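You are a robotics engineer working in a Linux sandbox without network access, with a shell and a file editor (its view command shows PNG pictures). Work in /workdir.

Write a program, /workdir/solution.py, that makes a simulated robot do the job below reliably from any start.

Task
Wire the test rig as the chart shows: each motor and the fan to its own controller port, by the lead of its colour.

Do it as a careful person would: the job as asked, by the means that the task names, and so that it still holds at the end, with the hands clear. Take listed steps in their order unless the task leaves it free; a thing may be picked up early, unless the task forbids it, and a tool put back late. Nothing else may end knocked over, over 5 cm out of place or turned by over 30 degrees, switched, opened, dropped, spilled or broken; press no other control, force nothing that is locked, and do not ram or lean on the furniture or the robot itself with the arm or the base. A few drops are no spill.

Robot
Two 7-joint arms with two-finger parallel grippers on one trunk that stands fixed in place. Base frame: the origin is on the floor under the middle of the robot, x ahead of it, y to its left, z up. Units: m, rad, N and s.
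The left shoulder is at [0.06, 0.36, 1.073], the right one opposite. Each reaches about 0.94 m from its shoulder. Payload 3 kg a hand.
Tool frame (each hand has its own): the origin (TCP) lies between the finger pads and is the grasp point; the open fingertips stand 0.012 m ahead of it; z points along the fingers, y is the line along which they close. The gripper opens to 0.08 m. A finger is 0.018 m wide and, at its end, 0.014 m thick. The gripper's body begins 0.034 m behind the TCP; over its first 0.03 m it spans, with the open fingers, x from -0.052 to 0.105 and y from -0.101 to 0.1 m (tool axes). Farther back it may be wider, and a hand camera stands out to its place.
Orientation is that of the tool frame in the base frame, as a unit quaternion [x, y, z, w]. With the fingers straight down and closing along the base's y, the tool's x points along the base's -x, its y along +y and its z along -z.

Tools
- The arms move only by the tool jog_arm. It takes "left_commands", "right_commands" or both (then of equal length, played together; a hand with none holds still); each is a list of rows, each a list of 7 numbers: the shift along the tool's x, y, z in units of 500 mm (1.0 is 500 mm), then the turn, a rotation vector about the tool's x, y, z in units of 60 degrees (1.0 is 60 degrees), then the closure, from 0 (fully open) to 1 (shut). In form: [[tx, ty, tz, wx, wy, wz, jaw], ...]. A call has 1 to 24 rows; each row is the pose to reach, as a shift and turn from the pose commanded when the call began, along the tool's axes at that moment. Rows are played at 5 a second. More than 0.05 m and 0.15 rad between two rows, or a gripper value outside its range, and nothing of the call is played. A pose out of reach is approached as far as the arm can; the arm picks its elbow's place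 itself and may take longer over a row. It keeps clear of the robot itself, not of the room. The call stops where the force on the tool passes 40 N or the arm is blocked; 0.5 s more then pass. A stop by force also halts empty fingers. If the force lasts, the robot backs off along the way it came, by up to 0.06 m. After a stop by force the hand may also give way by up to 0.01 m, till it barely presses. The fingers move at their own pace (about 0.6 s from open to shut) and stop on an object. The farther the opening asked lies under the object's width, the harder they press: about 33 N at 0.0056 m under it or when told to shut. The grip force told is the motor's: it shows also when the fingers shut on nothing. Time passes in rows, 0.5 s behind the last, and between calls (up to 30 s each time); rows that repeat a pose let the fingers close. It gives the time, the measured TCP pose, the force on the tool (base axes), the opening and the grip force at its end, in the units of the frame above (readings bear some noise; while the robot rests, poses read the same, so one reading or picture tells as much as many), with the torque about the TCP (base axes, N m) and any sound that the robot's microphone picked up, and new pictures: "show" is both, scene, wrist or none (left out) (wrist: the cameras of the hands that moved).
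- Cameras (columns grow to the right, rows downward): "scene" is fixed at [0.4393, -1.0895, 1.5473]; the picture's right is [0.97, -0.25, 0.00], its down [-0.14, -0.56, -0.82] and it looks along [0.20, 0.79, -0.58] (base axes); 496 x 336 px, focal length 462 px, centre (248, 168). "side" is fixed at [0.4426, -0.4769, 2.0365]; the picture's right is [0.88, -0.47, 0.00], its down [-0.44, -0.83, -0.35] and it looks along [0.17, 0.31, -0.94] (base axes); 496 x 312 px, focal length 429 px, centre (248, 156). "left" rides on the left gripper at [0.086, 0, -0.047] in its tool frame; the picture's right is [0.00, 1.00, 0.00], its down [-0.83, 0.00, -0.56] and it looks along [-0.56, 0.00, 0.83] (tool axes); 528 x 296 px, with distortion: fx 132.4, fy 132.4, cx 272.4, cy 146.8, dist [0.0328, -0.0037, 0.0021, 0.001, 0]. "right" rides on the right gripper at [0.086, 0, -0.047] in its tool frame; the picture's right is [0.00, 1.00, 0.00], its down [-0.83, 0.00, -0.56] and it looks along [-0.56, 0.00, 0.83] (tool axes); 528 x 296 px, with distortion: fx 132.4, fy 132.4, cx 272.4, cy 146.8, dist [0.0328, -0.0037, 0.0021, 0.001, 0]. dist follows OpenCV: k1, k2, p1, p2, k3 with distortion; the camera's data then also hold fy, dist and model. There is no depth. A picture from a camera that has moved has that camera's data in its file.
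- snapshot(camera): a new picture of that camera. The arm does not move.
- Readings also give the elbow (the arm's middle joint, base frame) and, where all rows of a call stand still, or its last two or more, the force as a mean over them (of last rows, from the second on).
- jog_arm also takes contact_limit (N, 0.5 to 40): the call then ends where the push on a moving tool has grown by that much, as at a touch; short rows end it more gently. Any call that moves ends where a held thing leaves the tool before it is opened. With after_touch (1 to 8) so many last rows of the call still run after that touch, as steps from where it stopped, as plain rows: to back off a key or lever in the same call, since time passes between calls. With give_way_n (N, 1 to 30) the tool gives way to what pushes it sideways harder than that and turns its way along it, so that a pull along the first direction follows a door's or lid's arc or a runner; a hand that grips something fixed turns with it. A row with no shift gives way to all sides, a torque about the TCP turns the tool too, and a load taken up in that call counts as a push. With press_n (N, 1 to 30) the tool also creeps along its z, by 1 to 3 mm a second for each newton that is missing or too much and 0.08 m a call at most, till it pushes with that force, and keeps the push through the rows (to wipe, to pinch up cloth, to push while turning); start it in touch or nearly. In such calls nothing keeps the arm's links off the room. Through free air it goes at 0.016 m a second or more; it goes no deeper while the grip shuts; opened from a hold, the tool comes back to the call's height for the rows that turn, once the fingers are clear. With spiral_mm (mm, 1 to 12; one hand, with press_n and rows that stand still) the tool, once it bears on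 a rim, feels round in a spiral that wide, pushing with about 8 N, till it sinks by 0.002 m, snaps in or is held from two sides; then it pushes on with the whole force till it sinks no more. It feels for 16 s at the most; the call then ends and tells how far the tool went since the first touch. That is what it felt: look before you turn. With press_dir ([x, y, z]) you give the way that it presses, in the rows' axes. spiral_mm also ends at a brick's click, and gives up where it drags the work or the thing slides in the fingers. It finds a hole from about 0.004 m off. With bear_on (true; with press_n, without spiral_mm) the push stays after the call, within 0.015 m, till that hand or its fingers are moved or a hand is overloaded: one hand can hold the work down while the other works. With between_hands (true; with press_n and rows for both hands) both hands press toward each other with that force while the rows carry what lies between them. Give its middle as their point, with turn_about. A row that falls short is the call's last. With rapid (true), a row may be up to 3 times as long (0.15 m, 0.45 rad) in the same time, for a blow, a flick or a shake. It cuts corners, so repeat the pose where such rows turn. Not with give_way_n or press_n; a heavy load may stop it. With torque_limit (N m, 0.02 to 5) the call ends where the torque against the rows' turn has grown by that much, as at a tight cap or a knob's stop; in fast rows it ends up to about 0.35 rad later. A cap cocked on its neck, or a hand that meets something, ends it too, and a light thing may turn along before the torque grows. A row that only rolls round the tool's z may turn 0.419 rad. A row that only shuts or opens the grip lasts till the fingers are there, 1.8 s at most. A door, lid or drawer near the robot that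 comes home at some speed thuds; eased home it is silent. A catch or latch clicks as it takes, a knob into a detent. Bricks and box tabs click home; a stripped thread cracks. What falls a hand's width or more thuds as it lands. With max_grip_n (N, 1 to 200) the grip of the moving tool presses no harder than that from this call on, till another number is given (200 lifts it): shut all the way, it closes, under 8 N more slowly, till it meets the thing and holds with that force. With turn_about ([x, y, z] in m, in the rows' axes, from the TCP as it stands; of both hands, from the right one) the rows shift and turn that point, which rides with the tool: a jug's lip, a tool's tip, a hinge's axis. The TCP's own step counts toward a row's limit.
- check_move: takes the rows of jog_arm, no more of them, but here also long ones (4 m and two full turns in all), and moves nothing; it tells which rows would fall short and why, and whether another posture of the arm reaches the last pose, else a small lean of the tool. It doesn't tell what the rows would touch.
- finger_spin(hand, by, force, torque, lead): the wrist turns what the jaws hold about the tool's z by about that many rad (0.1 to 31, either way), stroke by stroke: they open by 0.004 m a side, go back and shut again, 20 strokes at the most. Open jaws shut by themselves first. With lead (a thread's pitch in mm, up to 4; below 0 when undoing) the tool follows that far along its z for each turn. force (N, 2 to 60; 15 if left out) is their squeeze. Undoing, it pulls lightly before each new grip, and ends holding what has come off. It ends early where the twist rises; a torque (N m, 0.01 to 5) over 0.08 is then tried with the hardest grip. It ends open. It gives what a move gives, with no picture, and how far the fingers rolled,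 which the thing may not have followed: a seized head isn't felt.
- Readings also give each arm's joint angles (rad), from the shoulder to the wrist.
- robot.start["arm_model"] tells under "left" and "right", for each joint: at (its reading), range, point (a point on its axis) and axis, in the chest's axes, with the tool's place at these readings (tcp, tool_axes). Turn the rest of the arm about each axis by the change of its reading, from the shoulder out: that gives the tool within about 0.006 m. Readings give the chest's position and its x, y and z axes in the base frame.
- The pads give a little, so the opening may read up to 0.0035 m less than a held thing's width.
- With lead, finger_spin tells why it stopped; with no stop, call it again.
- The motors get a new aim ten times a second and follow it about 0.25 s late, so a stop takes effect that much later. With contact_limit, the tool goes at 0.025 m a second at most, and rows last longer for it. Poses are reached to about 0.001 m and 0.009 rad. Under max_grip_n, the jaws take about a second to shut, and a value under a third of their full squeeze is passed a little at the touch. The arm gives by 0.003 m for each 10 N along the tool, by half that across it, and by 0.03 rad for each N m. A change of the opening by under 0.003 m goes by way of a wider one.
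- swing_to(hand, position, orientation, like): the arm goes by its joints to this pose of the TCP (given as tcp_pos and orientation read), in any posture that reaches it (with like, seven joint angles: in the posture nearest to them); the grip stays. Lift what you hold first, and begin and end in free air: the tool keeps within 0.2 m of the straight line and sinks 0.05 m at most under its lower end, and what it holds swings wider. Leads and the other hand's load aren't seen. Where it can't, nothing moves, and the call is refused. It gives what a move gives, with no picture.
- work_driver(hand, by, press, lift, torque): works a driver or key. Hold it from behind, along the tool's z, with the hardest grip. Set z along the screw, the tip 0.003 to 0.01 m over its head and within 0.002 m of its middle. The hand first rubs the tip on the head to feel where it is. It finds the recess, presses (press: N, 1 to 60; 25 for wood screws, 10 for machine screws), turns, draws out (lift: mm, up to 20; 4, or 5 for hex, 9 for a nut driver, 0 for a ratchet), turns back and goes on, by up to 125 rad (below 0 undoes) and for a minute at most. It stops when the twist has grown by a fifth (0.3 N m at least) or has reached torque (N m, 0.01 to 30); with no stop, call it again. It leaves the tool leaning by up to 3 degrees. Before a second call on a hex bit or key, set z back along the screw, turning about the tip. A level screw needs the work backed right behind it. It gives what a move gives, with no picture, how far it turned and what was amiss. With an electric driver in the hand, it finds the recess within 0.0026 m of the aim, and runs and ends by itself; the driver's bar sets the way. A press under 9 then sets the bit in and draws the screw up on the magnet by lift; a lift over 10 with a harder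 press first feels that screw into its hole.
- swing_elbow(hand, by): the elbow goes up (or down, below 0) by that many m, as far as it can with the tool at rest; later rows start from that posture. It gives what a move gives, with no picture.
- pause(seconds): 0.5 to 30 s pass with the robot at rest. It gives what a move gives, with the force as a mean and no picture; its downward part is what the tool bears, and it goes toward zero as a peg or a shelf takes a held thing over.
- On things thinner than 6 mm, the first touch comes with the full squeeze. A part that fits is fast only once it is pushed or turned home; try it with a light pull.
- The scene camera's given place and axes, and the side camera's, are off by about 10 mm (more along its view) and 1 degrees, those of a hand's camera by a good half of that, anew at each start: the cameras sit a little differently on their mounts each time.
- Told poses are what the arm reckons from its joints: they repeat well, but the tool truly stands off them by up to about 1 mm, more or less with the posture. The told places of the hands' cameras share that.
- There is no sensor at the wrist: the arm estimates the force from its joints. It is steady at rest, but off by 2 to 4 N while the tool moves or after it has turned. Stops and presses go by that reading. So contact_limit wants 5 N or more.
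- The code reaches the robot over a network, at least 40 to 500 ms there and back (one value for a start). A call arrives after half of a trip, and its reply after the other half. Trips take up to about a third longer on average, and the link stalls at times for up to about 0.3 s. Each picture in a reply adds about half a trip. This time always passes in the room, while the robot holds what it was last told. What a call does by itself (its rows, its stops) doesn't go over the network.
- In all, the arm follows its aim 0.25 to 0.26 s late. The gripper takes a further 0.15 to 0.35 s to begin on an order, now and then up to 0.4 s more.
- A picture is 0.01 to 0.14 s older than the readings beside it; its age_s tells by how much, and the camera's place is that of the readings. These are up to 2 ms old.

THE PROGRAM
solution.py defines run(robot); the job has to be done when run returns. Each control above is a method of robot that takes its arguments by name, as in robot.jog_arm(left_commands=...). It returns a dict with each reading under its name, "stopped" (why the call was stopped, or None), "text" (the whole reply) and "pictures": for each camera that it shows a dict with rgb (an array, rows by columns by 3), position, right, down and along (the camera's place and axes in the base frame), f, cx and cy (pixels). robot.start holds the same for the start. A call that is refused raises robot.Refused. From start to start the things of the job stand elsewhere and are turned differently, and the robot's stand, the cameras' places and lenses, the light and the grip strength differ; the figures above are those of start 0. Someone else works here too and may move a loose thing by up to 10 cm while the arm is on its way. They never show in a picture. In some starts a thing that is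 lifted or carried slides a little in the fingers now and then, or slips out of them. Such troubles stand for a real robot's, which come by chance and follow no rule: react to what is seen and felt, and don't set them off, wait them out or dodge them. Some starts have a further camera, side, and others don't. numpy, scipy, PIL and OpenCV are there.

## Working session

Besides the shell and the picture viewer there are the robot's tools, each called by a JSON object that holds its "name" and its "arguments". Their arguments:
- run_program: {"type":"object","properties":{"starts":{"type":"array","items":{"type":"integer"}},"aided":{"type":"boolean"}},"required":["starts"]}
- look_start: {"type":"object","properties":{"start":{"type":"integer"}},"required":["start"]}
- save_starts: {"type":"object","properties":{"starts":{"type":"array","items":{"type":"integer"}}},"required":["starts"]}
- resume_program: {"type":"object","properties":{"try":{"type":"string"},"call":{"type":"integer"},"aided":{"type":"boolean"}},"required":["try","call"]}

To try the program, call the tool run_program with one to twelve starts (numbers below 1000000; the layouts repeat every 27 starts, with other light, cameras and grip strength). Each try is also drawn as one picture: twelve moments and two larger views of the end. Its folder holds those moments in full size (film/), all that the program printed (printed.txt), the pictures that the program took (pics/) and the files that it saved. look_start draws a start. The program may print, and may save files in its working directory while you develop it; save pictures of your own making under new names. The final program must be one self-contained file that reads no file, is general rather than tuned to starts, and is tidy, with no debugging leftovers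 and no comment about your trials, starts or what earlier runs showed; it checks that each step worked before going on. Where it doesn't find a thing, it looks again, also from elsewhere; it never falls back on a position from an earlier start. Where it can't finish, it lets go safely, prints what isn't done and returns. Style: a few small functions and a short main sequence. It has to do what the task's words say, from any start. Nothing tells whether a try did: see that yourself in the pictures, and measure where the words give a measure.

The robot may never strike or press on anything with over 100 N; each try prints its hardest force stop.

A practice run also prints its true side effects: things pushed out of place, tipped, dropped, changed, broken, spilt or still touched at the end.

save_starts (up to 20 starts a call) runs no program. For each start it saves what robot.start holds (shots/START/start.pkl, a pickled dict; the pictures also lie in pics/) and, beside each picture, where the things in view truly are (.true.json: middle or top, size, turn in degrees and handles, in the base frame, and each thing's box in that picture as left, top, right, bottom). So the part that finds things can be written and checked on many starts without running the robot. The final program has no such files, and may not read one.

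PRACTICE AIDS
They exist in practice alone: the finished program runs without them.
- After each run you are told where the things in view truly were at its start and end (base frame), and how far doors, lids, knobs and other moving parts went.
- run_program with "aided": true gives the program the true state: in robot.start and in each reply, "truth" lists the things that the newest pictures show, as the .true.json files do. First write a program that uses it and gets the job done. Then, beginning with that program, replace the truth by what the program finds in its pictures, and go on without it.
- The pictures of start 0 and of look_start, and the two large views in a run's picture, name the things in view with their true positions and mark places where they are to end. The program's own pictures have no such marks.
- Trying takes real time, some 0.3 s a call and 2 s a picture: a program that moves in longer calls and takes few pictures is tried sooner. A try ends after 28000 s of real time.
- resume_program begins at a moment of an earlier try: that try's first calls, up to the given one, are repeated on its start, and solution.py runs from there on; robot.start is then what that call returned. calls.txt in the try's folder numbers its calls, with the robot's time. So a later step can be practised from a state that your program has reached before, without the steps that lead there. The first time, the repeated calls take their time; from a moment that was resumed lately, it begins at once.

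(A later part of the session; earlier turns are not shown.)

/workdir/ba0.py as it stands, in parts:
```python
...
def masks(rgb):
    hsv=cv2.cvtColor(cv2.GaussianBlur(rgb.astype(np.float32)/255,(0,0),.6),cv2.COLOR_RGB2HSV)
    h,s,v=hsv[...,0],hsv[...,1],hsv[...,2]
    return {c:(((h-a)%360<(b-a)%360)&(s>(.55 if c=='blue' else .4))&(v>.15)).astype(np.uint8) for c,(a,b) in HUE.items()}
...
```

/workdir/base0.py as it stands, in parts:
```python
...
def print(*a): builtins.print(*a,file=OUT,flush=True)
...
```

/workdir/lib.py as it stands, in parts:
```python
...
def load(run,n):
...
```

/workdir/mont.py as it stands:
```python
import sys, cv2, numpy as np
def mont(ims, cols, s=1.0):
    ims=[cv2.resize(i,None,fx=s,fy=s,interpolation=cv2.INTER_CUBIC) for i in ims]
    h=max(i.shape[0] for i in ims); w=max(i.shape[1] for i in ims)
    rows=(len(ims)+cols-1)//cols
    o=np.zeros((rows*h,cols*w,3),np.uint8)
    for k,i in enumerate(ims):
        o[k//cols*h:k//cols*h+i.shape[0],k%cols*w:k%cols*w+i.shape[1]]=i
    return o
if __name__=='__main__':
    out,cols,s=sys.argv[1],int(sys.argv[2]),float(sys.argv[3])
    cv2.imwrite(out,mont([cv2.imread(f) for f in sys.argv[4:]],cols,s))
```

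```bash
cd /workdir && cat src/70_plan.py src/75_grip.py src/80_hand.py
```

```text
# ---------------------------------------------------------------- which plug goes where

def place_on(cord, length):
    """The level pose that far along a cord, facing the way back to its beginning."""
    run = np.r_[0, np.cumsum(np.linalg.norm(np.diff(cord, axis=0), axis=1))]
    before, here, after = np.transpose([np.interp(length + np.array([-0.005, 0, 0.005]), run, x) for x in cord.T])
    dx, dy, _ = before - after
    return Pose(here, turn(np.arctan2(dy, dx) * UP))


def cord_between(first, second):
    """Points along the cord of a lead whose plugs have these poses, and the length that it lacks."""
    t = np.linspace(0, 1, 40)[:, None]
    weights = np.hstack([(1 - t) ** 3, 3 * t * (1 - t) ** 2, 3 * t * t * (1 - t), t ** 3])
    curves = [weights @ np.r_[first.place([[-PLUG_NOSE, 0, 0], [-reach, 0, 0]]),
                              second.place([[-reach, 0, 0], [-PLUG_NOSE, 0, 0]])]
              for reach in np.arange(0.08, 0.3, 0.01)]
    spare = CORD_LENGTH - np.linalg.norm(np.diff(curves, axis=1), axis=2).sum(1)
    return curves[abs(spare).argmin()], max(0, -spare[0])


@cache
def loop_of(rig, colour):
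    """The outline from above of the loop that a lead makes when it is wired."""
    first, second = (rig.seats[number] for number in rig.pair(colour))
    points = [first.place([0.05, 0, 0]), *cord_between(first, second)[0], second.place([0.05, 0, 0])]
    return np.float32([point[:2] for point in points])


def enclosure(rig, colour, plug):
    """From 0 to 1, how far a plug on the bench lies within a lead's loop."""
    ends = plug.place([[-PLUG_NOSE, 0, 0], [PLUG_NOSE, 0, 0]])[:, :2]
    depth = max(cv2.pointPolygonTest(loop_of(rig, colour), end, True) for end in ends)
    return np.interp(depth, [-0.025, 0.015], [0, 1])


@dataclass(eq=False)
class Errand:
    """A loose plug with its socket and the pose of the lead's other plug.

    Costs are counted roughly in extra steps that the job would take."""

    rig: Rig
    socket: int
    plug: Pose
    partner: Pose
    aside: bool = False                     # it is only to be laid out of the other leads' way
    hidden: bool = False                    # it is to be found and drawn out by its cord
    trace: np.ndarray = None
    unseen: float = 0.0                     # length of the lead ahead of the trace
    lies_on: set = field(default_factory=set)

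    @property
    def colour(self):
        return self.rig.colours[self.socket]

    @property
    def side(self):
        return 1 if self.socket == min(self.rig.pair(self.colour)) else -1

    def follow_cord(self, views):
        """Trace the cord from the plug, or from the other plug up to where a hidden one must be."""
        if self.hidden:
            self.trace = trace_lead(views, self.rig, self.colour, self.partner, LEAD_LENGTH)[::-1]
            self.plug, self.unseen = place_on(self.trace, PLUG_NOSE), LEAD_LENGTH - 0.001 * len(self.trace)
        else:
            self.trace = trace_lead(views, self.rig, self.colour, self.plug, 0.21)

    def twist(self, place):
        """How much too near the other plug, or how far past it, this place would bring the plug."""
        return max(0, 0.08 + self.side * place.local(self.partner.p)[1])

    def link_cost(self, other):
        """The cost of bringing the plug up from under the other lead and over to its socket.

        Unless that lies within the other's loop, the two get linked, the tighter the farther apart they end."""
        own, theirs = (self.rig.along[list(self.rig.pair(colour))] for colour in (self.colour, other))
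        outside = not theirs.min() < self.rig.along[self.socket] < theirs.max()
        return W_OUT * outside + W_LINK * max(0, own.min() - theirs.max(), theirs.min() - own.max())

    def hindrance(self, other, place=None):
        """The cost of wiring the other lead while the plug lies where it is, or at that place."""
        return enclosure(self.rig, other, place or self.plug) * (W_LOOP + self.link_cost(other))

    def hinders(self, other):
        return 0 if other == self.colour else self.hindrance(other) + W_TOP * (other in self.lies_on)

    def nuisance(self, place, cord, rivals):
        """How much the plug and its cord would be in the rival plugs' way there."""
        return sum(self.hindrance(rival.colour, place) + W_TOP * (nearest_pair(cord, rival.trace[::4])[0] < 0.012)
                   for rival in rivals)


def errands_for(rig, filled, colour, plugs):
    """Pair the loose plugs of a lead with its empty sockets, left with left."""
    pair = rig.pair(colour)
    leftward = sum((plug.R[:, 1] for plug in plugs), rig.frame.R[:, 1])
    plugs = sorted(plugs, key=lambda plug: -plug.p @ leftward)
    ends = plugs + [rig.seats[number] for number in pair & filled]
    return [Errand(rig, *facts) for facts in zip(sorted(pair - filled), plugs, ends[::-1])]


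def resting_places(errand, views, used, rivals):
    """Spots for the plug, the best first: beside the lead's other plug, not yet used and free of cords.

    With rivals, only spots where it is clearly less in their way than it is now."""
    rig = errand.rig
    room = lattice(np.arange(-0.045, 0.03, 0.003), np.arange(-0.024, 0.025, 0.003), [0.004])
    beside = rig.frame.local(errand.partner.p)[1] + 0.11 * errand.side
    wanted = np.clip(rig.along[errand.socket], beside - 0.03, beside + 0.03)
    bearable = errand.nuisance(errand.plug, errand.trace[:190:8], rivals) - 1 if rivals else 0
    spots = []
    for back, aside in product(np.arange(0, 0.1, 0.015), np.arange(-0.15, 0.151, 0.015)):
        spot = Pose([*rig.frame.place([-0.08 - back, wanted + aside, 0])[:2], rig.rest_z + 0.002], rig.frame.R)
        cord, lack = cord_between(spot, errand.partner)
        nuisance = errand.nuisance(spot, np.r_[[spot.p], cord[:20]], rivals)
        if nuisance <= bearable and errand.twist(spot) < 0.025:
            points = np.r_[spot.place(room), np.linspace(cord[:19], cord[1:20], 8).reshape(-1, 3)]
            clutter = np.mean([view.shows(set(HUES) - {errand.colour}, points) for view in views])
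            way = np.hypot(back, aside) + 0.3 * np.linalg.norm(spot.p - errand.plug.p)
            way += 0.04 * sum(np.linalg.norm(spot.p - other.p) < 0.025 for other in used)
            spots.append((0.7 * clutter + 3 * (lack + errand.twist(spot)) + way + 0.05 * nuisance, spot))
    return [spot for _, spot in sorted(spots, key=lambda pair: pair[0])]


W_LINK, W_LOOP, W_TOP, W_ASIDE, W_START, W_TWIST, W_GAP, W_NEAR, W_LACK = 30, 1.0, 3.0, 1.3, 2.0, 20, 1.0, 5, 8
W_OUT, W_CLUT = 0.5, 1.6


# ---------------------------------------------------------------- how to take a plug

FINGERTIPS = lattice([-0.009, 0.009], [-0.022, 0.022], [0.012])
HAND = np.concatenate([lattice([-0.009, 0, 0.009], np.linspace(-0.025, 0.025, 7), [0.012, 0.004, -0.004, -0.012]),
                       lattice([-0.021, 0, 0.021], np.linspace(-0.102, 0.102, 21), [-0.034, -0.05]),
                       lattice([-0.052], [-0.03, 0, 0.03], [-0.05]),
                       lattice([0.072, 0.108], [-0.022, 0.022], [-0.04])])
STANCES = [(0, TILT, 0), (0, 0, 0), (np.pi, 0, 0), (0, TILT, -0.2), (0, TILT, 0.2)]    # yaw, tilt, roll
SKEWS = (0, -0.2, 0.2, -0.4, 0.4)
ENTRIES = [(0, 0), (0, 0.02), (0, -0.02), (-0.025, 0), (0, 0.035), (0, -0.035)]


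def grip_pose(clearance, yaw=0.0, tilt=TILT, roll=0.0):
    """The hand in the frame of a plug, with the fingertips that far over the bench."""
    hand = hand_pose([-0.0095 * np.sin(tilt), 0, 0], yaw, tilt, roll)
    return hand.shifted((clearance - PLUG_HEIGHT / 2 - hand.place(FINGERTIPS)[:, 2].min()) * UP)


# The hold that puts a plug in; its fingertips pass over a cord that lies beside the plug.
HOLD = grip_pose(0.0045)


class Grip:
    """A way to take a plug, by its body or by the cord that far behind its middle.

    Fingers that are set askew turn the plug into line as they shut. Where other cords hang over the
    place, the fingers come down at an entry beside it and go in low. They leave low too: by the entry,
    or else by a pull that draws the plug out from under those cords."""

    def __init__(self, plug, place, behind=0.0, stance=STANCES[0], skew=0.0, entry=(0, 0), pull=0.0):
        self.behind = behind
        self.can_plug_in = not behind and stance == STANCES[0]
        self.hold = grip_pose(0.0015 if behind or stance[2] else 0.0045, *stance)
        self.hand = place @ Pose(R=turn(skew * UP)) @ self.hold
        self.opening = (0.013 if behind else 0.022) + 0.02 * abs(skew)
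        self.entry = turn((place.yaw + skew) * UP) @ [*entry, 0]
        self.exit = pull * (place.p - plug.p) * [1, 1, 0] / behind if pull else self.entry
        self.skim = 0.012 * (1 + abs(place.R[2, 0])) if entry[1] else 0.003
        self.way_in = [self.hand.shifted(self.skim * UP + by) for by in (self.entry, 0)]
        self.way_out = [self.hand.shifted(0.003 * UP + by) for by in (0, self.exit)] if pull else self.way_in[::-1]
        self.load = np.linspace(place.p, plug.place([PLUG_NOSE - 0.004, 0, 0]), 12)
        self.effort = (5 * behind + abs(skew) + 6 * np.hypot(*entry) + 3 * pull
                       + 0.1 * stance[0] + 0.5 * (TILT - stance[1]) + 3 * abs(stance[2]))

    def clutter(self, others):
        """How much the other leads, given as points, are in the way of the fingers and of what they lift."""
        tips = self.hand.place(FINGERTIPS)
        sole = Pose([*tips.mean(0)[:2], tips[:, 2].min()], turn(self.hand.yaw * UP))
        size = np.array([0.013, self.opening / 2 + 0.016])
        at_grip, at_entry, at_exit = (np.clip((size - abs(sole.local(others - by)[:, :2])).min(1) / 0.005, 0, 1)
                                      for by in (0, self.entry, 0.7 * self.exit))
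        gaps = np.linalg.norm(((others - self.exit)[:, None] - self.load)[..., :2], axis=2).min(1)
        rise = others[:, 2] - sole.p[2]
        pinched = np.interp(rise, [-0.002, 0.002, self.skim + 0.002, self.skim + 0.005], [0.1, 1, 1, 0.1])
        return W_CLUT * (0.04 * at_grip @ pinched + 0.03 * at_entry @ (rise > self.skim - 0.002) + 0.005 * at_exit @ (rise > 0)
                + 0.05 * np.sum((gaps < 0.009) & (others[:, 2] > self.load[:, 2].mean())))

    def hand_for(self, spot, partner):
        """The pose of the hand that lays the plug on that spot."""
        if self.behind:
            place = place_on(cord_between(spot, partner)[0], self.behind - PLUG_NOSE)
            spot = Pose([*place.p[:2], spot.p[2]], place.R)
        return spot @ self.hold


def grip_places(errand, views):
    """Places to take a lead: the pose, the distance behind the plug's middle, the pull that frees the
    plug from the rig and from cords that cross over it, and the cost of those that cross farther back."""
    under = passes_under(views, errand.colour, errand.trace)
    at_rig = errand.rig.frame.local(errand.trace[0])[0] + 0.015

    def links(length):
        return 1.5 * sum(map(errand.link_cost, {colour for at, colour in under.items() if at > length}))

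    if not errand.hidden:
        yield errand.plug, 0, 0, links(0.028)
    for length in (0.05, 0.06, 0.07, 0.085, 0.105, 0.125, 0.145, 0.165, 0.19):
        place, behind = place_on(errand.trace, length), errand.unseen + length - PLUG_NOSE
        stretch = place.place([[0.004, 0, 0], [-0.004, 0, 0]])
        sightings = sum((view.sees(stretch) & view.shows([errand.colour], stretch)).all() for view in views)
        if length + 0.01 < 0.001 * len(errand.trace) and sightings >= min(2, len(views)):
            place.p[2] = max(errand.rig.rest_z, place.p[2] - 0.002)
            pull = errand.unseen + max(0, at_rig, *(at + 0.01 for at in under if at < length))
            slack = CORD_LENGTH + 0.01 - behind - np.linalg.norm(place.p - errand.partner.p)
            yield place, behind, np.clip(slack, 0, pull), links(length)


def grips_on(errand, views):
    """Cost and grip for each sensible way to take the plug that the views show."""
    others = other_leads(views, errand.rig, errand.colour, errand.trace[:150].mean(0))
    DBG['others'] = others  # DBG
    for (place, behind, pull, links), stance, skew in product(grip_places(errand, views), STANCES, SKEWS):
        least = np.inf
        for entry in ENTRIES:
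            grip = Grip(errand.plug, place, behind, stance, skew * (1.8 if behind else 1), entry, pull)
            clutter = grip.clutter(others)
            if clutter < least:
                yield grip.effort + clutter + links, grip
            least = min(least, clutter)
            if clutter < 0.1:
                break


def can_visit(arm, filled, *hands):
    """Whether the arm can come down to each of these poses in turn without touching the rig."""
    if any(arm.rig.hits(hand.place(HAND), filled, 0.003).any() for hand in hands):
        return False
    path = [pose for hand in hands for pose in (hand.shifted(LIFT), hand, hand.shifted(LIFT))]
    return arm.linkage.follow(arm.joints, *path) is not None


# ---------------------------------------------------------------- handling a plug

def holds(arm, width):
    """Whether the fingers are shut on something of this width; their pads give by a millimetre."""
    return abs(arm.width + 0.001 - width) < 0.0011


def lower(arm, *way):
    """Come straight down to a pose and go on through further ones, gently; False if something is in the way."""
    arm.move(way[0].shifted(0.02 * UP), step=0.015, dwell=1)
    arm.move(*way, step=0.004, dwell=1, contact_limit=8)
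    return np.linalg.norm(arm.pose.p - way[-1].p) < 0.0035


def take(arm, grip):
    arm.opening = grip.opening
    arm.move(arm.pose.shifted(0.01 * UP), grip.hand.shifted(grip.entry + LIFT))
    down = lower(arm, *grip.way_in, grip.hand)
    note('   down', (arm.pose.p - grip.hand.p) * 1e3, arm.force)
    if not down:
        raise Trouble("something is in the fingers' way")
    arm.grip(0)
    note('   width', arm.width, arm.reply[arm.name + '_gripper_force'])
    caught = 0.0012 < arm.width < 0.0045 if grip.behind else holds(arm, PLUG_WIDTH) or holds(arm, PLUG_HEIGHT)
    if not caught:
        raise Trouble("the fingers did not shut on the lead alone")


def carry(arm, *goals):
    width = arm.width
    if not arm.move(*goals, step=0.02, contact_limit=12) or arm.width < max(width / 3, 0.0006):
        raise Trouble("the plug was lost or held back on the way")


def lift_out(arm, grip):
    """Draw a gripped plug out from under other cords, then take it up and back, clear of the rig."""
    if grip.exit.any():
        arm.move(*grip.way_out, step=0.01, contact_limit=7)
    raised = Pose([*arm.pose.p[:2], grip.hand.p[2]] + LIFT, grip.hand.R)
    depth = arm.rig.frame.local(raised.p)[0]
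    carry(arm, raised, raised.shifted(-max(0, depth + 0.045) * arm.rig.frame.R[:, 0]))


def let_go(arm):
    """Open a little among the leads, and wide above them so that no cord stays caught in the fingers."""
    arm.grip(max(arm.width + 0.002, 0.024))
    arm.shift(LIFT, step=0.02)
    arm.grip(0.05)


def lay_down(arm, hand, way):
    """Put the plug on the bench; if it is held by its broad sides, tip it over that way to lie flat."""
    carry(arm, hand.shifted(LIFT))
    lower(arm, hand)
    if holds(arm, PLUG_HEIGHT):
        note('   TIP OVER')
        arm.grip(0.03)
        raised = arm.pose.shifted(0.006 * UP)
        arm.move(raised, raised.nudged([0, 0.028 * way, 0, 0, 0, 0]), step=0.005, contact_limit=8)
    let_go(arm)


def let_go_safely(arm):
    """Set down whatever the fingers hold, right where they are."""
    if arm.opening == 0 and arm.width > 0.001:
        drop = arm.pose.p[2] - arm.rig.rest_z - HOLD.p[2]
        arm.shift(-max(0, drop - 0.002) * UP, step=0.004, contact_limit=6)
    let_go(arm)


def withdraw(arm):
    arm.move(arm.pose.shifted(0.035 * UP), watch_pose(arm))
    if abs(arm.joints - arm.posture).max() > 0.15:
        arm.swing(watch_pose(arm), arm.posture)


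def sits_well(arm, colour):
    """Whether a plug of this colour lies between the fingers, with no other cord across it."""
    view = arm.look()
    plug = arm.pose @ HOLD.inverse()
    top = view.shows([colour], plug.place(lattice(np.linspace(-0.009, 0.009, 10), [-0.004, 0, 0.004], [0.0065])))
    note('   in hand', np.zeros(6), top.mean(), 'true', -err(colour, plug), 'cover', covering(view, colour, plug), arm.width)
    return holds(arm, PLUG_WIDTH) and top.mean() > 0.25 and covering(view, colour, plug) < 0.1


def has_latched(arm):
    """Try the held plug with a pull too light to undo its latch."""
    before, pull = arm.pose.p, -0.0025 * arm.rig.frame.R[:, 0]
    arm.shift(pull, dwell=2)
    followed = np.linalg.norm(arm.pose.p - before)
    note('   tug', followed * 1e3, arm.force)
    arm.shift(-pull)
    return followed < 0.001


def push_home(arm):
    """Feel the plug into the socket ahead of it; True if it clicks and stays."""
    t0 = arm.reply['time_s']  # DBG
    for force in (20, 27):
        start = arm.pose.p
        arm.play([arm.pose] * 3, press_n=force, spiral_mm=5, press_dir=(arm.rig.frame.R[:, 0] @ arm.pose.R).tolist())
        note('   pushed', arm.reply['time_s'] - t0, min((arm.pose.p - (seat @ HOLD).p for seat in arm.rig.seats), key=np.linalg.norm) * 1e3, arm.force)
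        if "snap" in arm.heard:
            return has_latched(arm)
        if np.linalg.norm(arm.pose.p - start) < 0.007:
            break
    return False


def plug_in(arm, errand):
    """Take the held plug to its socket; False if it is still in the hand afterwards."""
    hand, ahead = arm.rig.seats[errand.socket] @ HOLD, arm.rig.frame.R[:, 0]
    over = hand.shifted(0.024 * UP - 0.028 * ahead)
    carry(arm, over)
    if not sits_well(arm, errand.colour):
        return False
    arm.move(hand.shifted(0.002 * UP - 0.018 * ahead), hand.shifted(-0.012 * ahead), step=0.005, contact_limit=9)
    if arm.width > PLUG_WIDTH / 2 and arm.pose.p[2] < hand.p[2] + 0.003 and push_home(arm):
        let_go(arm)
        return True
    carry(arm, arm.pose.shifted(-0.014 * ahead), over)
    return False


def reseat(arm, socket):
    """Try a plug that is in its socket, and push it home if it gives."""
    seat = arm.rig.seats[socket].nudged([-0.002, 0, 0, 0, 0, 0])
    take(arm, Grip(seat, seat))
    latched = has_latched(arm) or push_home(arm)
    if not latched:
        carry(arm, arm.pose.shifted(-0.06 * seat.R[:, 0]))
        raise Trouble("the plug does not latch")
    let_go(arm)
```

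```bash
cd /workdir && cat src/90_job.py dbg.py mk.sh mkfinal.py
```

```text
# ---------------------------------------------------------------- the job

# Places (x, y outwards) to look from, one after the other, and the least score of a plug seen by then.
LOOKOUTS = [(0.63, 0.17, 1.2), (0.56, 0.20, 1.2), (0.66, 0.13, 1.2), (0.62, 0.36, 1.2), (0.59, 0.13, 0.95)]
MOST_STEPS, MOST_SETBACKS = 60, 9


class Job:
    """What is known of the wiring so far, and the choice of the next thing to do."""

    def __init__(self, arms):
        self.arms, self.rig = arms, arms[0].rig
        self.sockets = set(range(len(self.rig.seats)))
        self.filled, self.latched = set(), set()
        self.views, self.errands = [], []
        self.tries, self.setbacks, self.used_spots = Counter(), Counter(), defaultdict(list)
        self.bad_hands, self.laid_ready = [], None

    def look_over(self):
        """Find the filled sockets and the loose plugs, from further places while one is missing."""
        self.views, sightings, were_filled = [], defaultdict(list), self.filled
        for x, y, least_score in LOOKOUTS:
            for arm in self.arms:
                arm.move(watch_pose(arm, x, y))
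                self.views.append(arm.look())
            self.filled = filled_sockets(self.views, self.rig) & set(self.tries)
            self.errands = []
            for colour in HUES:
                for view in self.views[-2:]:
                    sightings[colour] += loose_plugs(view, self.rig, self.filled | were_filled, colour)
                plugs = best_plugs(sightings[colour], len(self.rig.pair(colour) - self.filled), least_score)
                self.errands += errands_for(self.rig, self.filled, colour, plugs)
            note('LOOK filled', sorted(self.filled), [(e.colour[0], e.socket, show(e.plug, 1)) for e in self.errands]); audit(self.errands)
            if len(self.errands) + len(self.filled) == len(self.sockets):
                break
            note('   MISSING', set(range(10)) - self.filled - {e.socket for e in self.errands})
        self.latched &= self.filled
        for errand in self.errands:
            errand.follow_cord(self.views[:2])
        for errand in self.errands:
            errand.lies_on = {rival.colour for rival in self.rivals(errand)
                              if lies_on(self.views[:2], errand.trace, rival.trace)}

    def view_of(self, errand):
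        return min(self.views, key=lambda view: np.linalg.norm(view.camera.p - errand.plug.p))

    def rivals(self, errand):
        return [other for other in self.errands if other.colour != errand.colour]

    def obstacles(self, colour):
        return sum(errand.hinders(colour) for errand in self.errands)

    def wiring_cost(self, errand):
        """Wiring a plug now is bad where it would bury other plugs, drag other leads or twist its own."""
        seat = self.rig.seats[errand.socket]
        cord, lack = cord_between(seat, errand.partner)
        gaps = np.array([nearest_pair(cord[:, :2], rival.plug.p[None, :2])[0] for rival in self.rivals(errand)])
        buries = any(np.linalg.norm(seat.local(other.plug.p)[:2] / [0.06, 0.04]) < 1
                     for other in self.errands if other.socket != errand.socket)
        return (self.obstacles(errand.colour) - 0.3 * len(errand.lies_on)
                + 5 * buries + W_GAP * np.exp(-(gaps / 0.03) ** 2).sum()
                + W_LACK * lack + W_TWIST * errand.twist(seat) + W_NEAR * (errand.partner.p - errand.plug.p) @ seat.R[:, 0]
                - W_START * len(self.rig.pair(errand.colour) & self.filled) - (errand.socket == self.laid_ready))

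    def aside_cost(self, errand):
        """Laying a plug aside is worth a step where it lies free and little else holds up the lead that it hinders."""
        rivals = self.rivals(errand)
        left_over = [self.obstacles(rival.colour) - errand.hinders(rival.colour)
                     for rival in rivals if errand.hinders(rival.colour) > 0.5]
        return (W_ASIDE + 0.3 * min(left_over, default=30) + 2 * len(self.used_spots[errand.socket])
                + W_TOP * sum(errand.colour in rival.lies_on for rival in rivals)
                + 10 * max(0, 0.12 + self.rig.seats[errand.socket].local(errand.plug.p)[0]))

    def cost(self, errand):
        """Drawing a plug out by its cord is the last resort, and the next thing after three setbacks."""
        if errand.hidden:
            cost = -5 if self.setbacks[errand.socket] % 4 == 3 else 100
        else:
            cost = 5 * covering(self.view_of(errand), errand.colour, errand.plug)
            cost += self.aside_cost(errand) if errand.aside else self.wiring_cost(errand)
        return cost + 0.25 * self.tries[errand.socket] ** 2

    def options(self):
        ends = {socket: self.rig.seats[socket] for socket in self.filled}
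        for errand in self.errands:
            ends[errand.socket] = errand.plug
            yield from (errand, replace(errand, aside=True))
        for socket in self.sockets - self.filled:
            for other in self.rig.pair(self.rig.colours[socket]) & set(ends) - {socket}:
                yield Errand(self.rig, socket, None, ends[other], hidden=True)

    def find_spot(self, arm, errand, grip, spots):
        """The first good spot where the arm can lay the plug down with this grip, or None."""
        for spot, share in product(spots[:1] + spots[5:60:10], (0.2, 0.5, 0.75)):
            spot = spot.nudged([0, 0, 0, 0, 0, share * errand.plug.yaw])
            if can_visit(arm, self.filled, grip.hand, grip.hand_for(spot, errand.partner)):
                return spot
        return None

    def plan(self, arm, errand, views):
        """A cost, a grip, whether the plug can go straight in with it, and a spot to lay it otherwise."""
        rivals = self.rivals(errand) if errand.aside else []
        spots = resting_places(errand, self.views[:2], self.used_spots[errand.socket], rivals)
        grips = []
        for cost, grip in grips_on(errand, views):
            failures = sum(np.linalg.norm(grip.hand.p - hand.p) < 0.008 for hand in self.bad_hands)
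            grips.append((cost + failures + 0.7 * (not errand.aside and not grip.can_plug_in), grip))
        reachable = ((cost, grip) for cost, grip in sorted(grips, key=lambda pair: pair[0])
                     if can_visit(arm, self.filled, grip.way_in[0], grip.hand, grip.way_out[-1]))
        for cost, grip in islice(reachable, 12):
            spot = self.find_spot(arm, errand, grip, spots)
            straight_in = (grip.can_plug_in and not errand.aside
                           and can_visit(arm, self.filled, grip.hand, arm.rig.seats[errand.socket] @ HOLD))
            if straight_in or spot:
                return cost + (not straight_in), grip, straight_in, spot or errand.plug
        return np.inf, None, False, None

    def choose(self):
        for errand in sorted(self.options(), key=self.cost):
            errand.follow_cord(self.views)
            middle = errand.plug.p[1] + self.rig.seats[errand.socket].p[1]
            costs = [self.plan(arm, errand, [self.view_of(errand)])[0] - 2 * arm.side * middle for arm in self.arms]
            if min(costs) < np.inf:
                arm = self.arms[np.argmin(costs)]
                return arm, replace(errand, rig=arm.rig)
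        raise Trouble("no loose plug is in sight and within reach")

    def attend(self, arm, errand):
        """Put the plug in, or else lay it down out of the way or where that can be done next time."""
        errand.aside and note('   ASIDE'); errand.hidden and note('   FISH', errand.unseen)  # DBG
        views = close_views(arm, errand.plug)
        if not errand.hidden:
            errand.plug = measure_plug(views, arm.rig, self.filled, errand.colour, errand.plug.p)
        errand.follow_cord(views + self.views * errand.hidden)
        c, grip, straight_in, spot = self.plan(arm, errand, views)
        if grip is None:
            raise Trouble(f"the {errand.colour} plug cannot be gripped")
        note('   GRIP', 'c%.2f e%.2f k%.2f' % (c, grip.effort, grip.clutter(DBG['others'])), 'yaw%.0f' % np.degrees(grip.hand.yaw), 'cord%.0f' % (grip.behind * -1e3) if grip.behind else '', 'entry%s' % (grip.entry[:2] * 1e3).round() if grip.entry.any() else '', 'PULL%s' % (grip.exit[:2] * 1e3).round() if grip.exit is not grip.entry else '', 'STAGE ' + show(spot, 1) if not straight_in else '')
        self.bad_hands.append(grip.hand)
        take(arm, grip)
        lift_out(arm, grip)
        self.bad_hands.pop()
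        if straight_in and holds(arm, PLUG_WIDTH) and plug_in(arm, errand):
            self.filled.add(errand.socket)
            note('   OK')
            return
        straight_in and note('   NOT IN')  # DBG
        lay_down(arm, grip.hand_for(spot, errand.partner), (-1) ** self.tries[errand.socket])
        self.used_spots[errand.socket].append(spot)
        self.laid_ready = None if errand.aside else errand.socket

    @contextmanager
    def turn_of(self, arm, socket):
        """Clear the way for one arm's work on a socket, and bring it back empty-handed whatever happens."""
        note('CHECK' if socket in self.filled else 'STEP', arm.name, self.rig.colours[socket], socket, 't', arm.reply['time_s'], [(e.socket, ''.join(c[0] for c in e.lies_on), round(float(self.cost(e)), 1), round(float(self.cost(replace(e, aside=True))), 1)) for e in self.errands])
        if self.tries.total() >= MOST_STEPS or self.setbacks[socket] >= MOST_SETBACKS:
            raise Trouble("too many tries have failed")
        self.tries[socket] += 1
        self.laid_ready = None
        for other in set(self.arms) - {arm}:
            other.move(park_pose(other))
        try:
            yield
            self.setbacks[socket] = 0
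        except Trouble as trouble:
            note('   TROUBLE', trouble)
            self.setbacks[socket] += 1
            let_go_safely(arm)
        tell(self.rig.colours[socket])
        withdraw(arm)

    def wire_one(self):
        self.latched.clear()
        arm, errand = self.choose()
        with self.turn_of(arm, errand.socket):
            self.attend(arm, errand)

    def try_latches(self):
        """Work on one lead can prise another's plug loose, so each is tried again once all are in."""
        for socket in sorted(self.filled - self.latched):
            arm = max(self.arms, key=lambda arm: arm.side * self.rig.seats[socket].p[1])
            with self.turn_of(arm, socket):
                reseat(arm, socket)
                self.latched.add(socket)

    def undone(self):
        sockets = self.sockets - self.filled or self.sockets - self.latched
        return [colour for colour in HUES if self.rig.pair(colour) & sockets]


@spied
def run(robot):
    arms = [Arm(robot, "left"), Arm(robot, "right")]
    undone = list(HUES)
    try:
        boot(robot, arms) or survey(robot, arms)
        job = Job(arms)
        keep(job)
        job.look_over()
        while undone := job.undone():
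            if job.filled == job.sockets:
                job.try_latches()
            else:
                job.wire_one()
            job.look_over()
        note('END', job.tries.total() - 10)
    except (Trouble, robot.Refused) as trouble:
        print(f"Not wired: {', '.join(undone)} ({trouble}).")
        note('GAVE UP', undone, trouble)
    for arm in arms:
        arm.move(park_pose(arm))
import pickle, time, traceback
import numpy as np
np.set_printoptions(precision=4,suppress=True,linewidth=250)
OUT=open('out.txt','w');LOG=[];DBG={}
def note(*a): print(f"[{len(LOG)-1}]",*a,file=OUT,flush=True)
class Spy:
    def __init__(s,r): s.r=r;s.start=r.start;s.Refused=r.Refused;LOG.append(dict(r.start,call='start',args={}))
    def __getattr__(s,n):
        def f(**k):
            d=getattr(s.r,n)(**k);LOG.append(dict(d,call=n,args=k))
            x=[l for l in d['text'].split('\n') if not l.startswith(('left_','right_','chest','time','taken','left joints','right joints','stops so'))]
            if x: note('   >>',' | '.join(x)[:420])
            return d
        return f
def tell(c): note('      true',c,[(t['centre'],t.get('yaw',0)+90,t.get('tilt')) for t in LOG[-1].get('truth',[]) if t['name']==c+' plug'])
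def spied(main):
    def run(robot):
        t=time.time()
        try: main(Spy(robot))
        except BaseException: note(traceback.format_exc()); raise
        finally: note('wall',time.time()-t,'cpu',time.process_time());pickle.dump(LOG,open('log.pkl','wb'));pickle.dump(DBG,open('dbg.pkl','wb'))
    return run
np.set_printoptions(precision=3,suppress=True,linewidth=250,legacy='1.25')
def u(x): return np.round(np.r_[x[:3]*1e3,np.degrees(x[3:])],1)
def show(P,short=0): return '%.3f %.3f %d'%(*P.p[:2],np.degrees(P.yaw)) if short else '(%.4f %.4f %.4f yaw %.1f up %.1f)'%(*P.p,np.degrees(P.yaw),np.degrees(P.R[2,0]))
def tpose(t): return Pose(t['centre'],turn(np.radians(t.get('yaw',0)+90)*UP)@turn([0,np.radians(90-t.get('tilt',90)),0]))
def truths(c,back=1): return [tpose(t) for d in LOG[-back:] for t in d.get('truth',[]) if t['name']==c+' plug']
def err(c,P,back=1):
    T=truths(c,back)
    return u(min(T,key=lambda T:np.linalg.norm(T.p-P.p)).step_to(P)) if T else np.zeros(6)
def audit(errands):
    for e in errands:
        x=err(e.colour,e.plug,3)
        if abs(x[:3]).max()>6 or abs(x[5])>15: note('   BADFIND',e.colour,show(e.plug,1),x)
def boot(robot,arms):
    if robot.start['time_s']<1: return False
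    B=pickle.load(open('/workdir/boot.pkl','rb'));DBG['boot']=B
    for a in arms:
        m,p,R,cols,along=B['cal'][a.name][:5];a.mount=m;a.rig=Rig(Pose(p,R),list(zip(cols,along)));a.posture=a.joints
    return True
def keep(job):
    DBG['cal']={a.name:(a.mount,a.rig.frame.p,a.rig.frame.R,a.rig.colours,a.rig.along) for a in job.arms}
    if 'boot' in DBG: job.tries=Counter(DBG['boot']['tries'])
#!/bin/bash
cd /workdir; cat dbg.py src/*.py > solution.py; python -m py_compile solution.py
import glob,re,ast,sys
s=''.join(open(f).read() for f in sorted(glob.glob('/workdir/src/*.py')))
s='\n'.join(l for l in s.split('\n') if '# DBG' not in l and not re.match(r'\s*(note\(|tell\(|keep\(|@spied)',l))
s=s.replace('boot(robot, arms) or ','').replace('c, grip, spot = self.plan','_, grip, spot = self.plan')
t=ast.parse(s)
import builtins
load={n.id for n in ast.walk(t) if isinstance(n,ast.Name) and isinstance(n.ctx,ast.Load)}|{n.attr for n in ast.walk(t) if isinstance(n,ast.Attribute) and isinstance(n.ctx,ast.Load)}
store={n.id for n in ast.walk(t) if isinstance(n,ast.Name) and isinstance(n.ctx,ast.Store)}|{n.name for n in ast.walk(t) if isinstance(n,(ast.FunctionDef,ast.ClassDef,ast.ExceptHandler))}|{n.arg for n in ast.walk(t) if isinstance(n,ast.arg)}|{n.asname or n.name for n in ast.walk(t) if isinstance(n,ast.alias)}|{n.attr for n in ast.walk(t) if isinstance(n,ast.Attribute) and isinstance(n.ctx,ast.Store)}
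print('unused',store-load-{None,'_','run','__init__','__matmul__'});print('undefined',{n.id for n in ast.walk(t) if isinstance(n,ast.Name)}-store-set(dir(builtins)))
print('long lines',[i+1 for i,l in enumerate(s.split('\n')) if len(l)>120],'lines',s.count('\n'))
open(sys.argv[1] if len(sys.argv)>1 else '/workdir/solution.py','w').write(s)
```

```bash
cd /workdir && cat lib.py pv.py; grep -n "in hand" runs/013_start70/out.txt | cut -c1-170 | head -60; ls runs/013_start70 | head
```

```text
import pickle,time,sys,glob,numpy as np
from mont import mont
DBG={}
spied=lambda f:f
def note(*a): print(*a)
for f in sorted(glob.glob('src/*.py')):exec(open(f).read())
np.set_printoptions(precision=2,suppress=True,linewidth=220)
def tpose(t): return Pose(t['centre'],turn(np.radians(t.get('yaw',0)+90)*UP)@turn([0,np.radians(90-t.get('tilt',90)),0]))
def u(x): return np.r_[x[:3]*1e3,np.degrees(x[3:])]

def show(P,short=0): return '(%.4f %.4f %.4f yaw %.1f up %.1f)'%(*P.p,np.degrees(P.yaw),np.degrees(P.R[2,0]))
def err(*a): return ''
def audit(*a): pass
class Mock:
    def __init__(s,L):s.start=L[0]
def load(run,n):
    L=pickle.load(open(f'runs/{run}/log.pkl','rb'));cal=pickle.load(open(f'runs/{run}/dbg.pkl','rb'))['cal']
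    arms=[Arm(Mock(L),a) for a in ('left','right')]
    for a in arms:
        m,p,R,cols,along=cal[a.name][:5];a.mount=m;a.rig=Rig(Pose(p,R),list(zip(cols,along)))
        a.read(next(L[k] for k in range(n,0,-1) if L[k]['call']!='snapshot'))
    def view(k):
        (a,p),=L[k]['pictures'].items();return View(p,cal[a][0])
    return L,arms,view
def draw_plan(views,plug,grip,others,cord):
    s=2500;c=plug.p;px=lambda p:(int(250-(p[1]-c[1])*s),int(200-(p[0]-c[0])*s))
    g=lattice(c[0]+(200-np.arange(440))/s,c[1]+(250-np.arange(500))/s,[c[2]+.004]).reshape(440,500,3)
    im=(views[-1].sample(views[-1].rgb,g)[...,::-1]*255).astype(np.uint8)
    for p in others: k=int(np.clip((p[2]-.74)/.032,0,1)*255);cv2.circle(im,px(p),2,(k,k,k),-1)
    for p in cord: k=int(np.clip((p[2]-.74)/.032,0,1)*255);cv2.circle(im,px(p),3,(k,0,k),-1)
    cv2.polylines(im,[np.array([px(p) for p in plug.place(BODY[5])])],1,(255,255,255))
    if grip:
      for h,k in ((grip.way_in[0],(255,255,0)),(grip.hand,(0,0,255))):
        for sg in (-1,1):cv2.polylines(im,[np.array([px(h.place([x,sg*(grip.opening/2+y),.012])) for x,y in ((-.009,0),(.009,0),(.009,.014),(-.009,.014))])],1,k)
    return im
import sys,pickle,cv2,numpy as np
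from mont import mont
L=pickle.load(open(f'runs/{sys.argv[1]}/log.pkl','rb'));ims=[]
for a in sys.argv[2:]:
    r=[int(x) for x in a.split('-')]
    for n in range(r[0],r[-1]+1):
        for c,p in L[n]['pictures'].items():
            im=p['rgb'][...,::-1].copy();cv2.putText(im,f'{n}{c[0]}',(3,290),0,.5,(0,0,255),2);ims.append(im)
cv2.imwrite('v/a.png',mont(ims,3) if len(ims)>4 else mont(ims,2,1.5));print(len(ims))
10:[60]    in hand [0. 0. 0. 0. 0. 0.] 0.6333333333333333 true [ 1.2 -0.6  0.6  0.2  0.2 -1.1] cover 0.0 0.0152
23:[86]    in hand [0. 0. 0. 0. 0. 0.] 0.6666666666666666 true [ 1.8 -0.5  1.8  0.3 -3.9 -0.8] cover 0.0 0.0152
36:[112]    in hand [0. 0. 0. 0. 0. 0.] 1.0 true [ 1.5 -0.2  1.8 -0.   0.8  0.1] cover 0.002403846153846154 0.0152
49:[139]    in hand [0. 0. 0. 0. 0. 0.] 1.0 true [ 1.1 -1.2  1.2 -0.4 -0.6 -1.2] cover 0.0 0.0152
71:[189]    in hand [0. 0. 0. 0. 0. 0.] 0.4 true [ 1.4 -1.2  1.8 -0.2 -0.3 -0. ] cover 0.19471153846153846 0.0152
81:[214]    in hand [0. 0. 0. 0. 0. 0.] 1.0 true [ 0.3  0.2  0.5  0.1  0.2 -1. ] cover 0.0 0.0152
94:[241]    in hand [0. 0. 0. 0. 0. 0.] 0.9666666666666667 true [ 3.6 -0.5  1.3 -0.1 -0.  -0. ] cover 0.0 0.0152
107:[267]    in hand [0. 0. 0. 0. 0. 0.] 1.0 true [ 1.1  0.5 -0.  -0.4 -0.   0. ] cover 0.002403846153846154 0.0152
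120:[293]    in hand [0. 0. 0. 0. 0. 0.] 1.0 true [-0.1  1.4 -0.3  0.1 -0.   0.4] cover 0.007211538461538462 0.0152
133:[320]    in hand [0. 0. 0. 0. 0. 0.] 0.43333333333333335 true [ 4.9 -0.3  1.6 -0.2  0.3 -0. ] cover 0.10576923076923077 0.0152
151:[369]    in hand [0. 0. 0. 0. 0. 0.] 0.4 true [ 1.1 -1.1  0.6 -0.   0.2  0.1] cover 0.11778846153846154 0.0152
161:[394]    in hand [0. 0. 0. 0. 0. 0.] 0.43333333333333335 true [ 1.5 -0.5  1.6  0.1  0.1 -0.9] cover 0.1201923076923077 0.0152
171:[419]    in hand [0. 0. 0. 0. 0. 0.] 0.43333333333333335 true [ 0.5 -0.7  1.9 -0.  -0.   0.1] cover 0.24519230769230768 0.0152
181:[445]    in hand [0. 0. 0. 0. 0. 0.] 0.43333333333333335 true [ 1.2 -1.   0.8 -0.3 -0.8 -1.2] cover 0.22596153846153846 0.0152
191:[470]    in hand [0. 0. 0. 0. 0. 0.] 0.3333333333333333 true [ 0.8 -0.   1.6 -0.  -0.   0.5] cover 0.17307692307692307 0.0152
201:[495]    in hand [0. 0. 0. 0. 0. 0.] 0.3333333333333333 true [ 2.1 -0.7  2.5 -0.1 -0.2 -0. ] cover 0.1778846153846154 0.0152
211:[520]    in hand [0. 0. 0. 0. 0. 0.] 0.4 true [ 1.7 -0.2  1.5 -0.1  4.  -0.7] cover 0.36538461538461536 0.0152
221:[545]    in hand [0. 0. 0. 0. 0. 0.] 0.43333333333333335 true [ 1.5 -0.4  0.3  0.4 -2.   0.3] cover 0.16105769230769232 0.0152
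232:[570]    in hand [0. 0. 0. 0. 0. 0.] 0.36666666666666664 true [ 1.7 -0.7  1.1 -0.2  0.2 -0.2] cover 0.13701923076923078 0.0152
243:[596]    in hand [0. 0. 0. 0. 0. 0.] 0.4666666666666667 true [ 1.7 -0.2  1.7 -0.1 -1.   0.1] cover 0.13942307692307693 0.0152
262:[646]    in hand [0. 0. 0. 0. 0. 0.] 0.36666666666666664 true [ 0.1 -1.   0.7  0.1 -0.9 -1.1] cover 0.23557692307692307 0.0152
272:[672]    in hand [0. 0. 0. 0. 0. 0.] 0.4 true [ 0.9  0.1  0.9 -0.  -0.3  0.6] cover 0.18269230769230768 0.0152
282:[697]    in hand [0. 0. 0. 0. 0. 0.] 0.3333333333333333 true [ 1.4  0.1  2.  -0.1 -0.   0.1] cover 0.15865384615384615 0.0152
292:[723]    in hand [0. 0. 0. 0. 0. 0.] 0.43333333333333335 true [-0.2 -0.6  0.7  0.2 -0.   0.3] cover 0.1875 0.0152
302:[749]    in hand [0. 0. 0. 0. 0. 0.] 0.43333333333333335 true [ 1.9 -0.7  1.4 -0.2 -0.   0.8] cover 0.25 0.0152
320:[797]    in hand [0. 0. 0. 0. 0. 0.] 0.43333333333333335 true [ 0.1 -1.3  1.8  0.1  0.2  0. ] cover 0.1466346153846154 0.0152
338:[847]    in hand [0. 0. 0. 0. 0. 0.] 0.4666666666666667 true [ 1.4 -0.2  1.2 -0.2 -0.  -0.8] cover 0.21394230769230768 0.0152
348:[872]    in hand [0. 0. 0. 0. 0. 0.] 0.43333333333333335 true [ 1.4 -0.1  1.5  0.1 -0.  -0.1] cover 0.16105769230769232 0.0152
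358:[897]    in hand [0. 0. 0. 0. 0. 0.] 0.3333333333333333 true [ 1.  -0.6  1.9 -0.2 -0.   0.3] cover 0.16346153846153846 0.0152
376:[948]    in hand [0. 0. 0. 0. 0. 0.] 0.5666666666666667 true [ 1.  -0.3  1.5 -0.  -0.  -0. ] cover 0.1778846153846154 0.0152
386:[973]    in hand [0. 0. 0. 0. 0. 0.] 0.3333333333333333 true [ 1.2 -0.5  1.7  0.1 -0.  -0.1] cover 0.13942307692307693 0.0152
396:[998]    in hand [0. 0. 0. 0. 0. 0.] 0.3333333333333333 true [ 1.9 -1.1  1.2  0.4  0.1 -0. ] cover 0.1201923076923077 0.0152
406:[1024]    in hand [0. 0. 0. 0. 0. 0.] 0.6 true [ 1.3 -0.2  2.  -0.3 -3.6  0.3] cover 0.08173076923076923 0.0152
419:[1051]    in hand [0. 0. 0. 0. 0. 0.] 0.4666666666666667 true [ 0.1 -1.1  1.2 -0.2  0.3  0.8] cover 0.17067307692307693 0.0152
429:[1076]    in hand [0. 0. 0. 0. 0. 0.] 0.5 true [ 0.7 -1.2  1.7 -0.1 -0.  -1.1] cover 0.13701923076923078 0.0152
439:[1102]    in hand [0. 0. 0. 0. 0. 0.] 0.36666666666666664 true [ 1.5 -1.1  1.2 -0.3 -0.2 -0.2] cover 0.12259615384615384 0.0152
449:[1128]    in hand [0. 0. 0. 0. 0. 0.] 0.4666666666666667 true [ 0.9 -0.2  1.5  0.1  0.3 -0.1] cover 0.12259615384615384 0.0152
467:[1177]    in hand [0. 0. 0. 0. 0. 0.] 0.4 true [ 1.4 -0.   2.3  0.   0.2 -0.2] cover 0.17548076923076922 0.0152
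477:[1204]    in hand [0. 0. 0. 0. 0. 0.] 0.36666666666666664 true [ 2.6  0.   1.8 -0.2 -0.9 -0. ] cover 0.1778846153846154 0.0152
487:[1230]    in hand [0. 0. 0. 0. 0. 0.] 0.36666666666666664 true [ 1.1 -0.8  1.8 -0.2 -0.   0.8] cover 0.19230769230769232 0.0152
497:[1256]    in hand [0. 0. 0. 0. 0. 0.] 0.3333333333333333 true [ 1.  -0.5  0.8 -0.   0.7  0.6] cover 0.1971153846153846 0.0152
507:[1282]    in hand [0. 0. 0. 0. 0. 0.] 0.5333333333333333 true [ 1.3 -0.   2.1 -0.  -2.2 -0. ] cover 0.10576923076923077 0.0152
517:[1308]    in hand [0. 0. 0. 0. 0. 0.] 0.36666666666666664 true [ 1.5 -0.8  1.3 -0.1 -0.2 -0.2] cover 0.11538461538461539 0.0152
527:[1334]    in hand [0. 0. 0. 0. 0. 0.] 0.3333333333333333 true [ 1.8 -1.   1.3  0.  -0.4 -0.2] cover 0.19951923076923078 0.0152
537:[1359]    in hand [0. 0. 0. 0. 0. 0.] 0.3333333333333333 true [ 1.4 -0.2  0.7  0.2  1.  -0.2] cover 0.15625 0.0152
547:[1384]    in hand [0. 0. 0. 0. 0. 0.] 0.3 true [ 1.4 -0.3  0.8 -0.1 -0.  -0.5] cover 0.1778846153846154 0.0152
557:[1411]    in hand [0. 0. 0. 0. 0. 0.] 0.43333333333333335 true [ 1.4 -0.3  1.1 -0.   1.1 -0. ] cover 0.09134615384615384 0.0152
calls.txt
dbg.pkl
film
film.png
log.pkl
out.txt
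pics
printed.txt
solution.py
```

```bash
cd /workdir && cat > t_ih.py <<'E'
from lib import *
L,arms,view=load('013_start70',189)
ims=[]
for k in (189,214,267,293,369,520):
    v=view(k);im=(v.rgb[...,::-1]*255).astype(np.uint8)
    c=im[100:220,210:340]; m=np.zeros_like(im)
    for n,col in dict(red=(0,0,255),blue=(255,0,0),yellow=(0,255,255),green=(0,255,0),orange=(0,128,255)).items(): m[v.masks[n]>0]=col
    ims+= [np.hstack([c,m[100:220,210:340]])]
    print(k,(v.rgb[160:180:4,272]*255).astype(int).tolist(), v.hsv[160:180:4,272].round(2).tolist())
cv2.imwrite('v/a.png',mont(ims,2,3))
E
python t_ih.py
```

```text
189 [[41, 44, 47], [77, 69, 56], [254, 243, 233], [238, 227, 215], [154, 123, 79]] [[206.42999267578125, 0.12999999523162842, 0.1899999976158142], [36.099998474121094, 0.1899999976158142, 0.4000000059604645], [28.829999923706055, 0.07999999821186066, 0.9900000095367432], [30.8700008392334, 0.10000000149011612, 0.9300000071525574], [35.619998931884766, 0.46000000834465027, 0.6399999856948853]]
214 [[47, 51, 55], [32, 38, 38], [27, 32, 34], [20, 25, 26], [57, 58, 54]] [[205.85000610351562, 0.17000000178813934, 0.20999999344348907], [187.6999969482422, 0.17000000178813934, 0.15000000596046448], [196.97000122070312, 0.1899999976158142, 0.12999999523162842], [187.75999450683594, 0.20999999344348907, 0.10999999940395355], [71.05000305175781, 0.07000000029802322, 0.23999999463558197]]
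267 [[38, 43, 46], [31, 35, 36], [23, 25, 28], [23, 25, 24], [105, 98, 86]] [[201.55999755859375, 0.1599999964237213, 0.18000000715255737], [197.6199951171875, 0.12999999523162842, 0.14000000059604645], [210.7899932861328, 0.1899999976158142, 0.10999999940395355], [178.72000122070312, 0.07999999821186066, 0.09000000357627869], [37.540000915527344, 0.18000000715255737, 0.4099999964237213]]
293 [[47, 52, 58], [34, 40, 44], [27, 30, 34], [23, 26, 31], [36, 36, 32]] [[207.58999633789062, 0.20000000298023224, 0.2199999988079071], [203.4600067138672, 0.23000000417232513, 0.17000000178813934], [215.22000122070312, 0.20000000298023224, 0.14000000059604645], [216.25, 0.25999999046325684, 0.11999999731779099], [56.20000076293945, 0.09000000357627869, 0.1599999964237213]]
369 [[34, 36, 39], [100, 91, 79], [237, 227, 214], [218, 206, 193], [163, 136, 102]] [[209.1999969482422, 0.10999999940395355, 0.15000000596046448], [33.81999969482422, 0.20000000298023224, 0.4000000059604645], [33.290000915527344, 0.10000000149011612, 0.9300000071525574], [31.059999465942383, 0.11999999731779099, 0.8600000143051147], [34.0099983215332, 0.38999998569488525, 0.6299999952316284]]
520 [[39, 44, 47], [115, 108, 99], [251, 242, 234], [233, 223, 213], [111, 79, 31]] [[203.5800018310547, 0.1599999964237213, 0.18000000715255737], [33.31999969482422, 0.11999999731779099, 0.5], [28.729999542236328, 0.07000000029802322, 0.9900000095367432], [30.209999084472656, 0.09000000357627869, 0.9100000262260437], [36.63999938964844, 0.5899999737739563, 0.5299999713897705]]
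```

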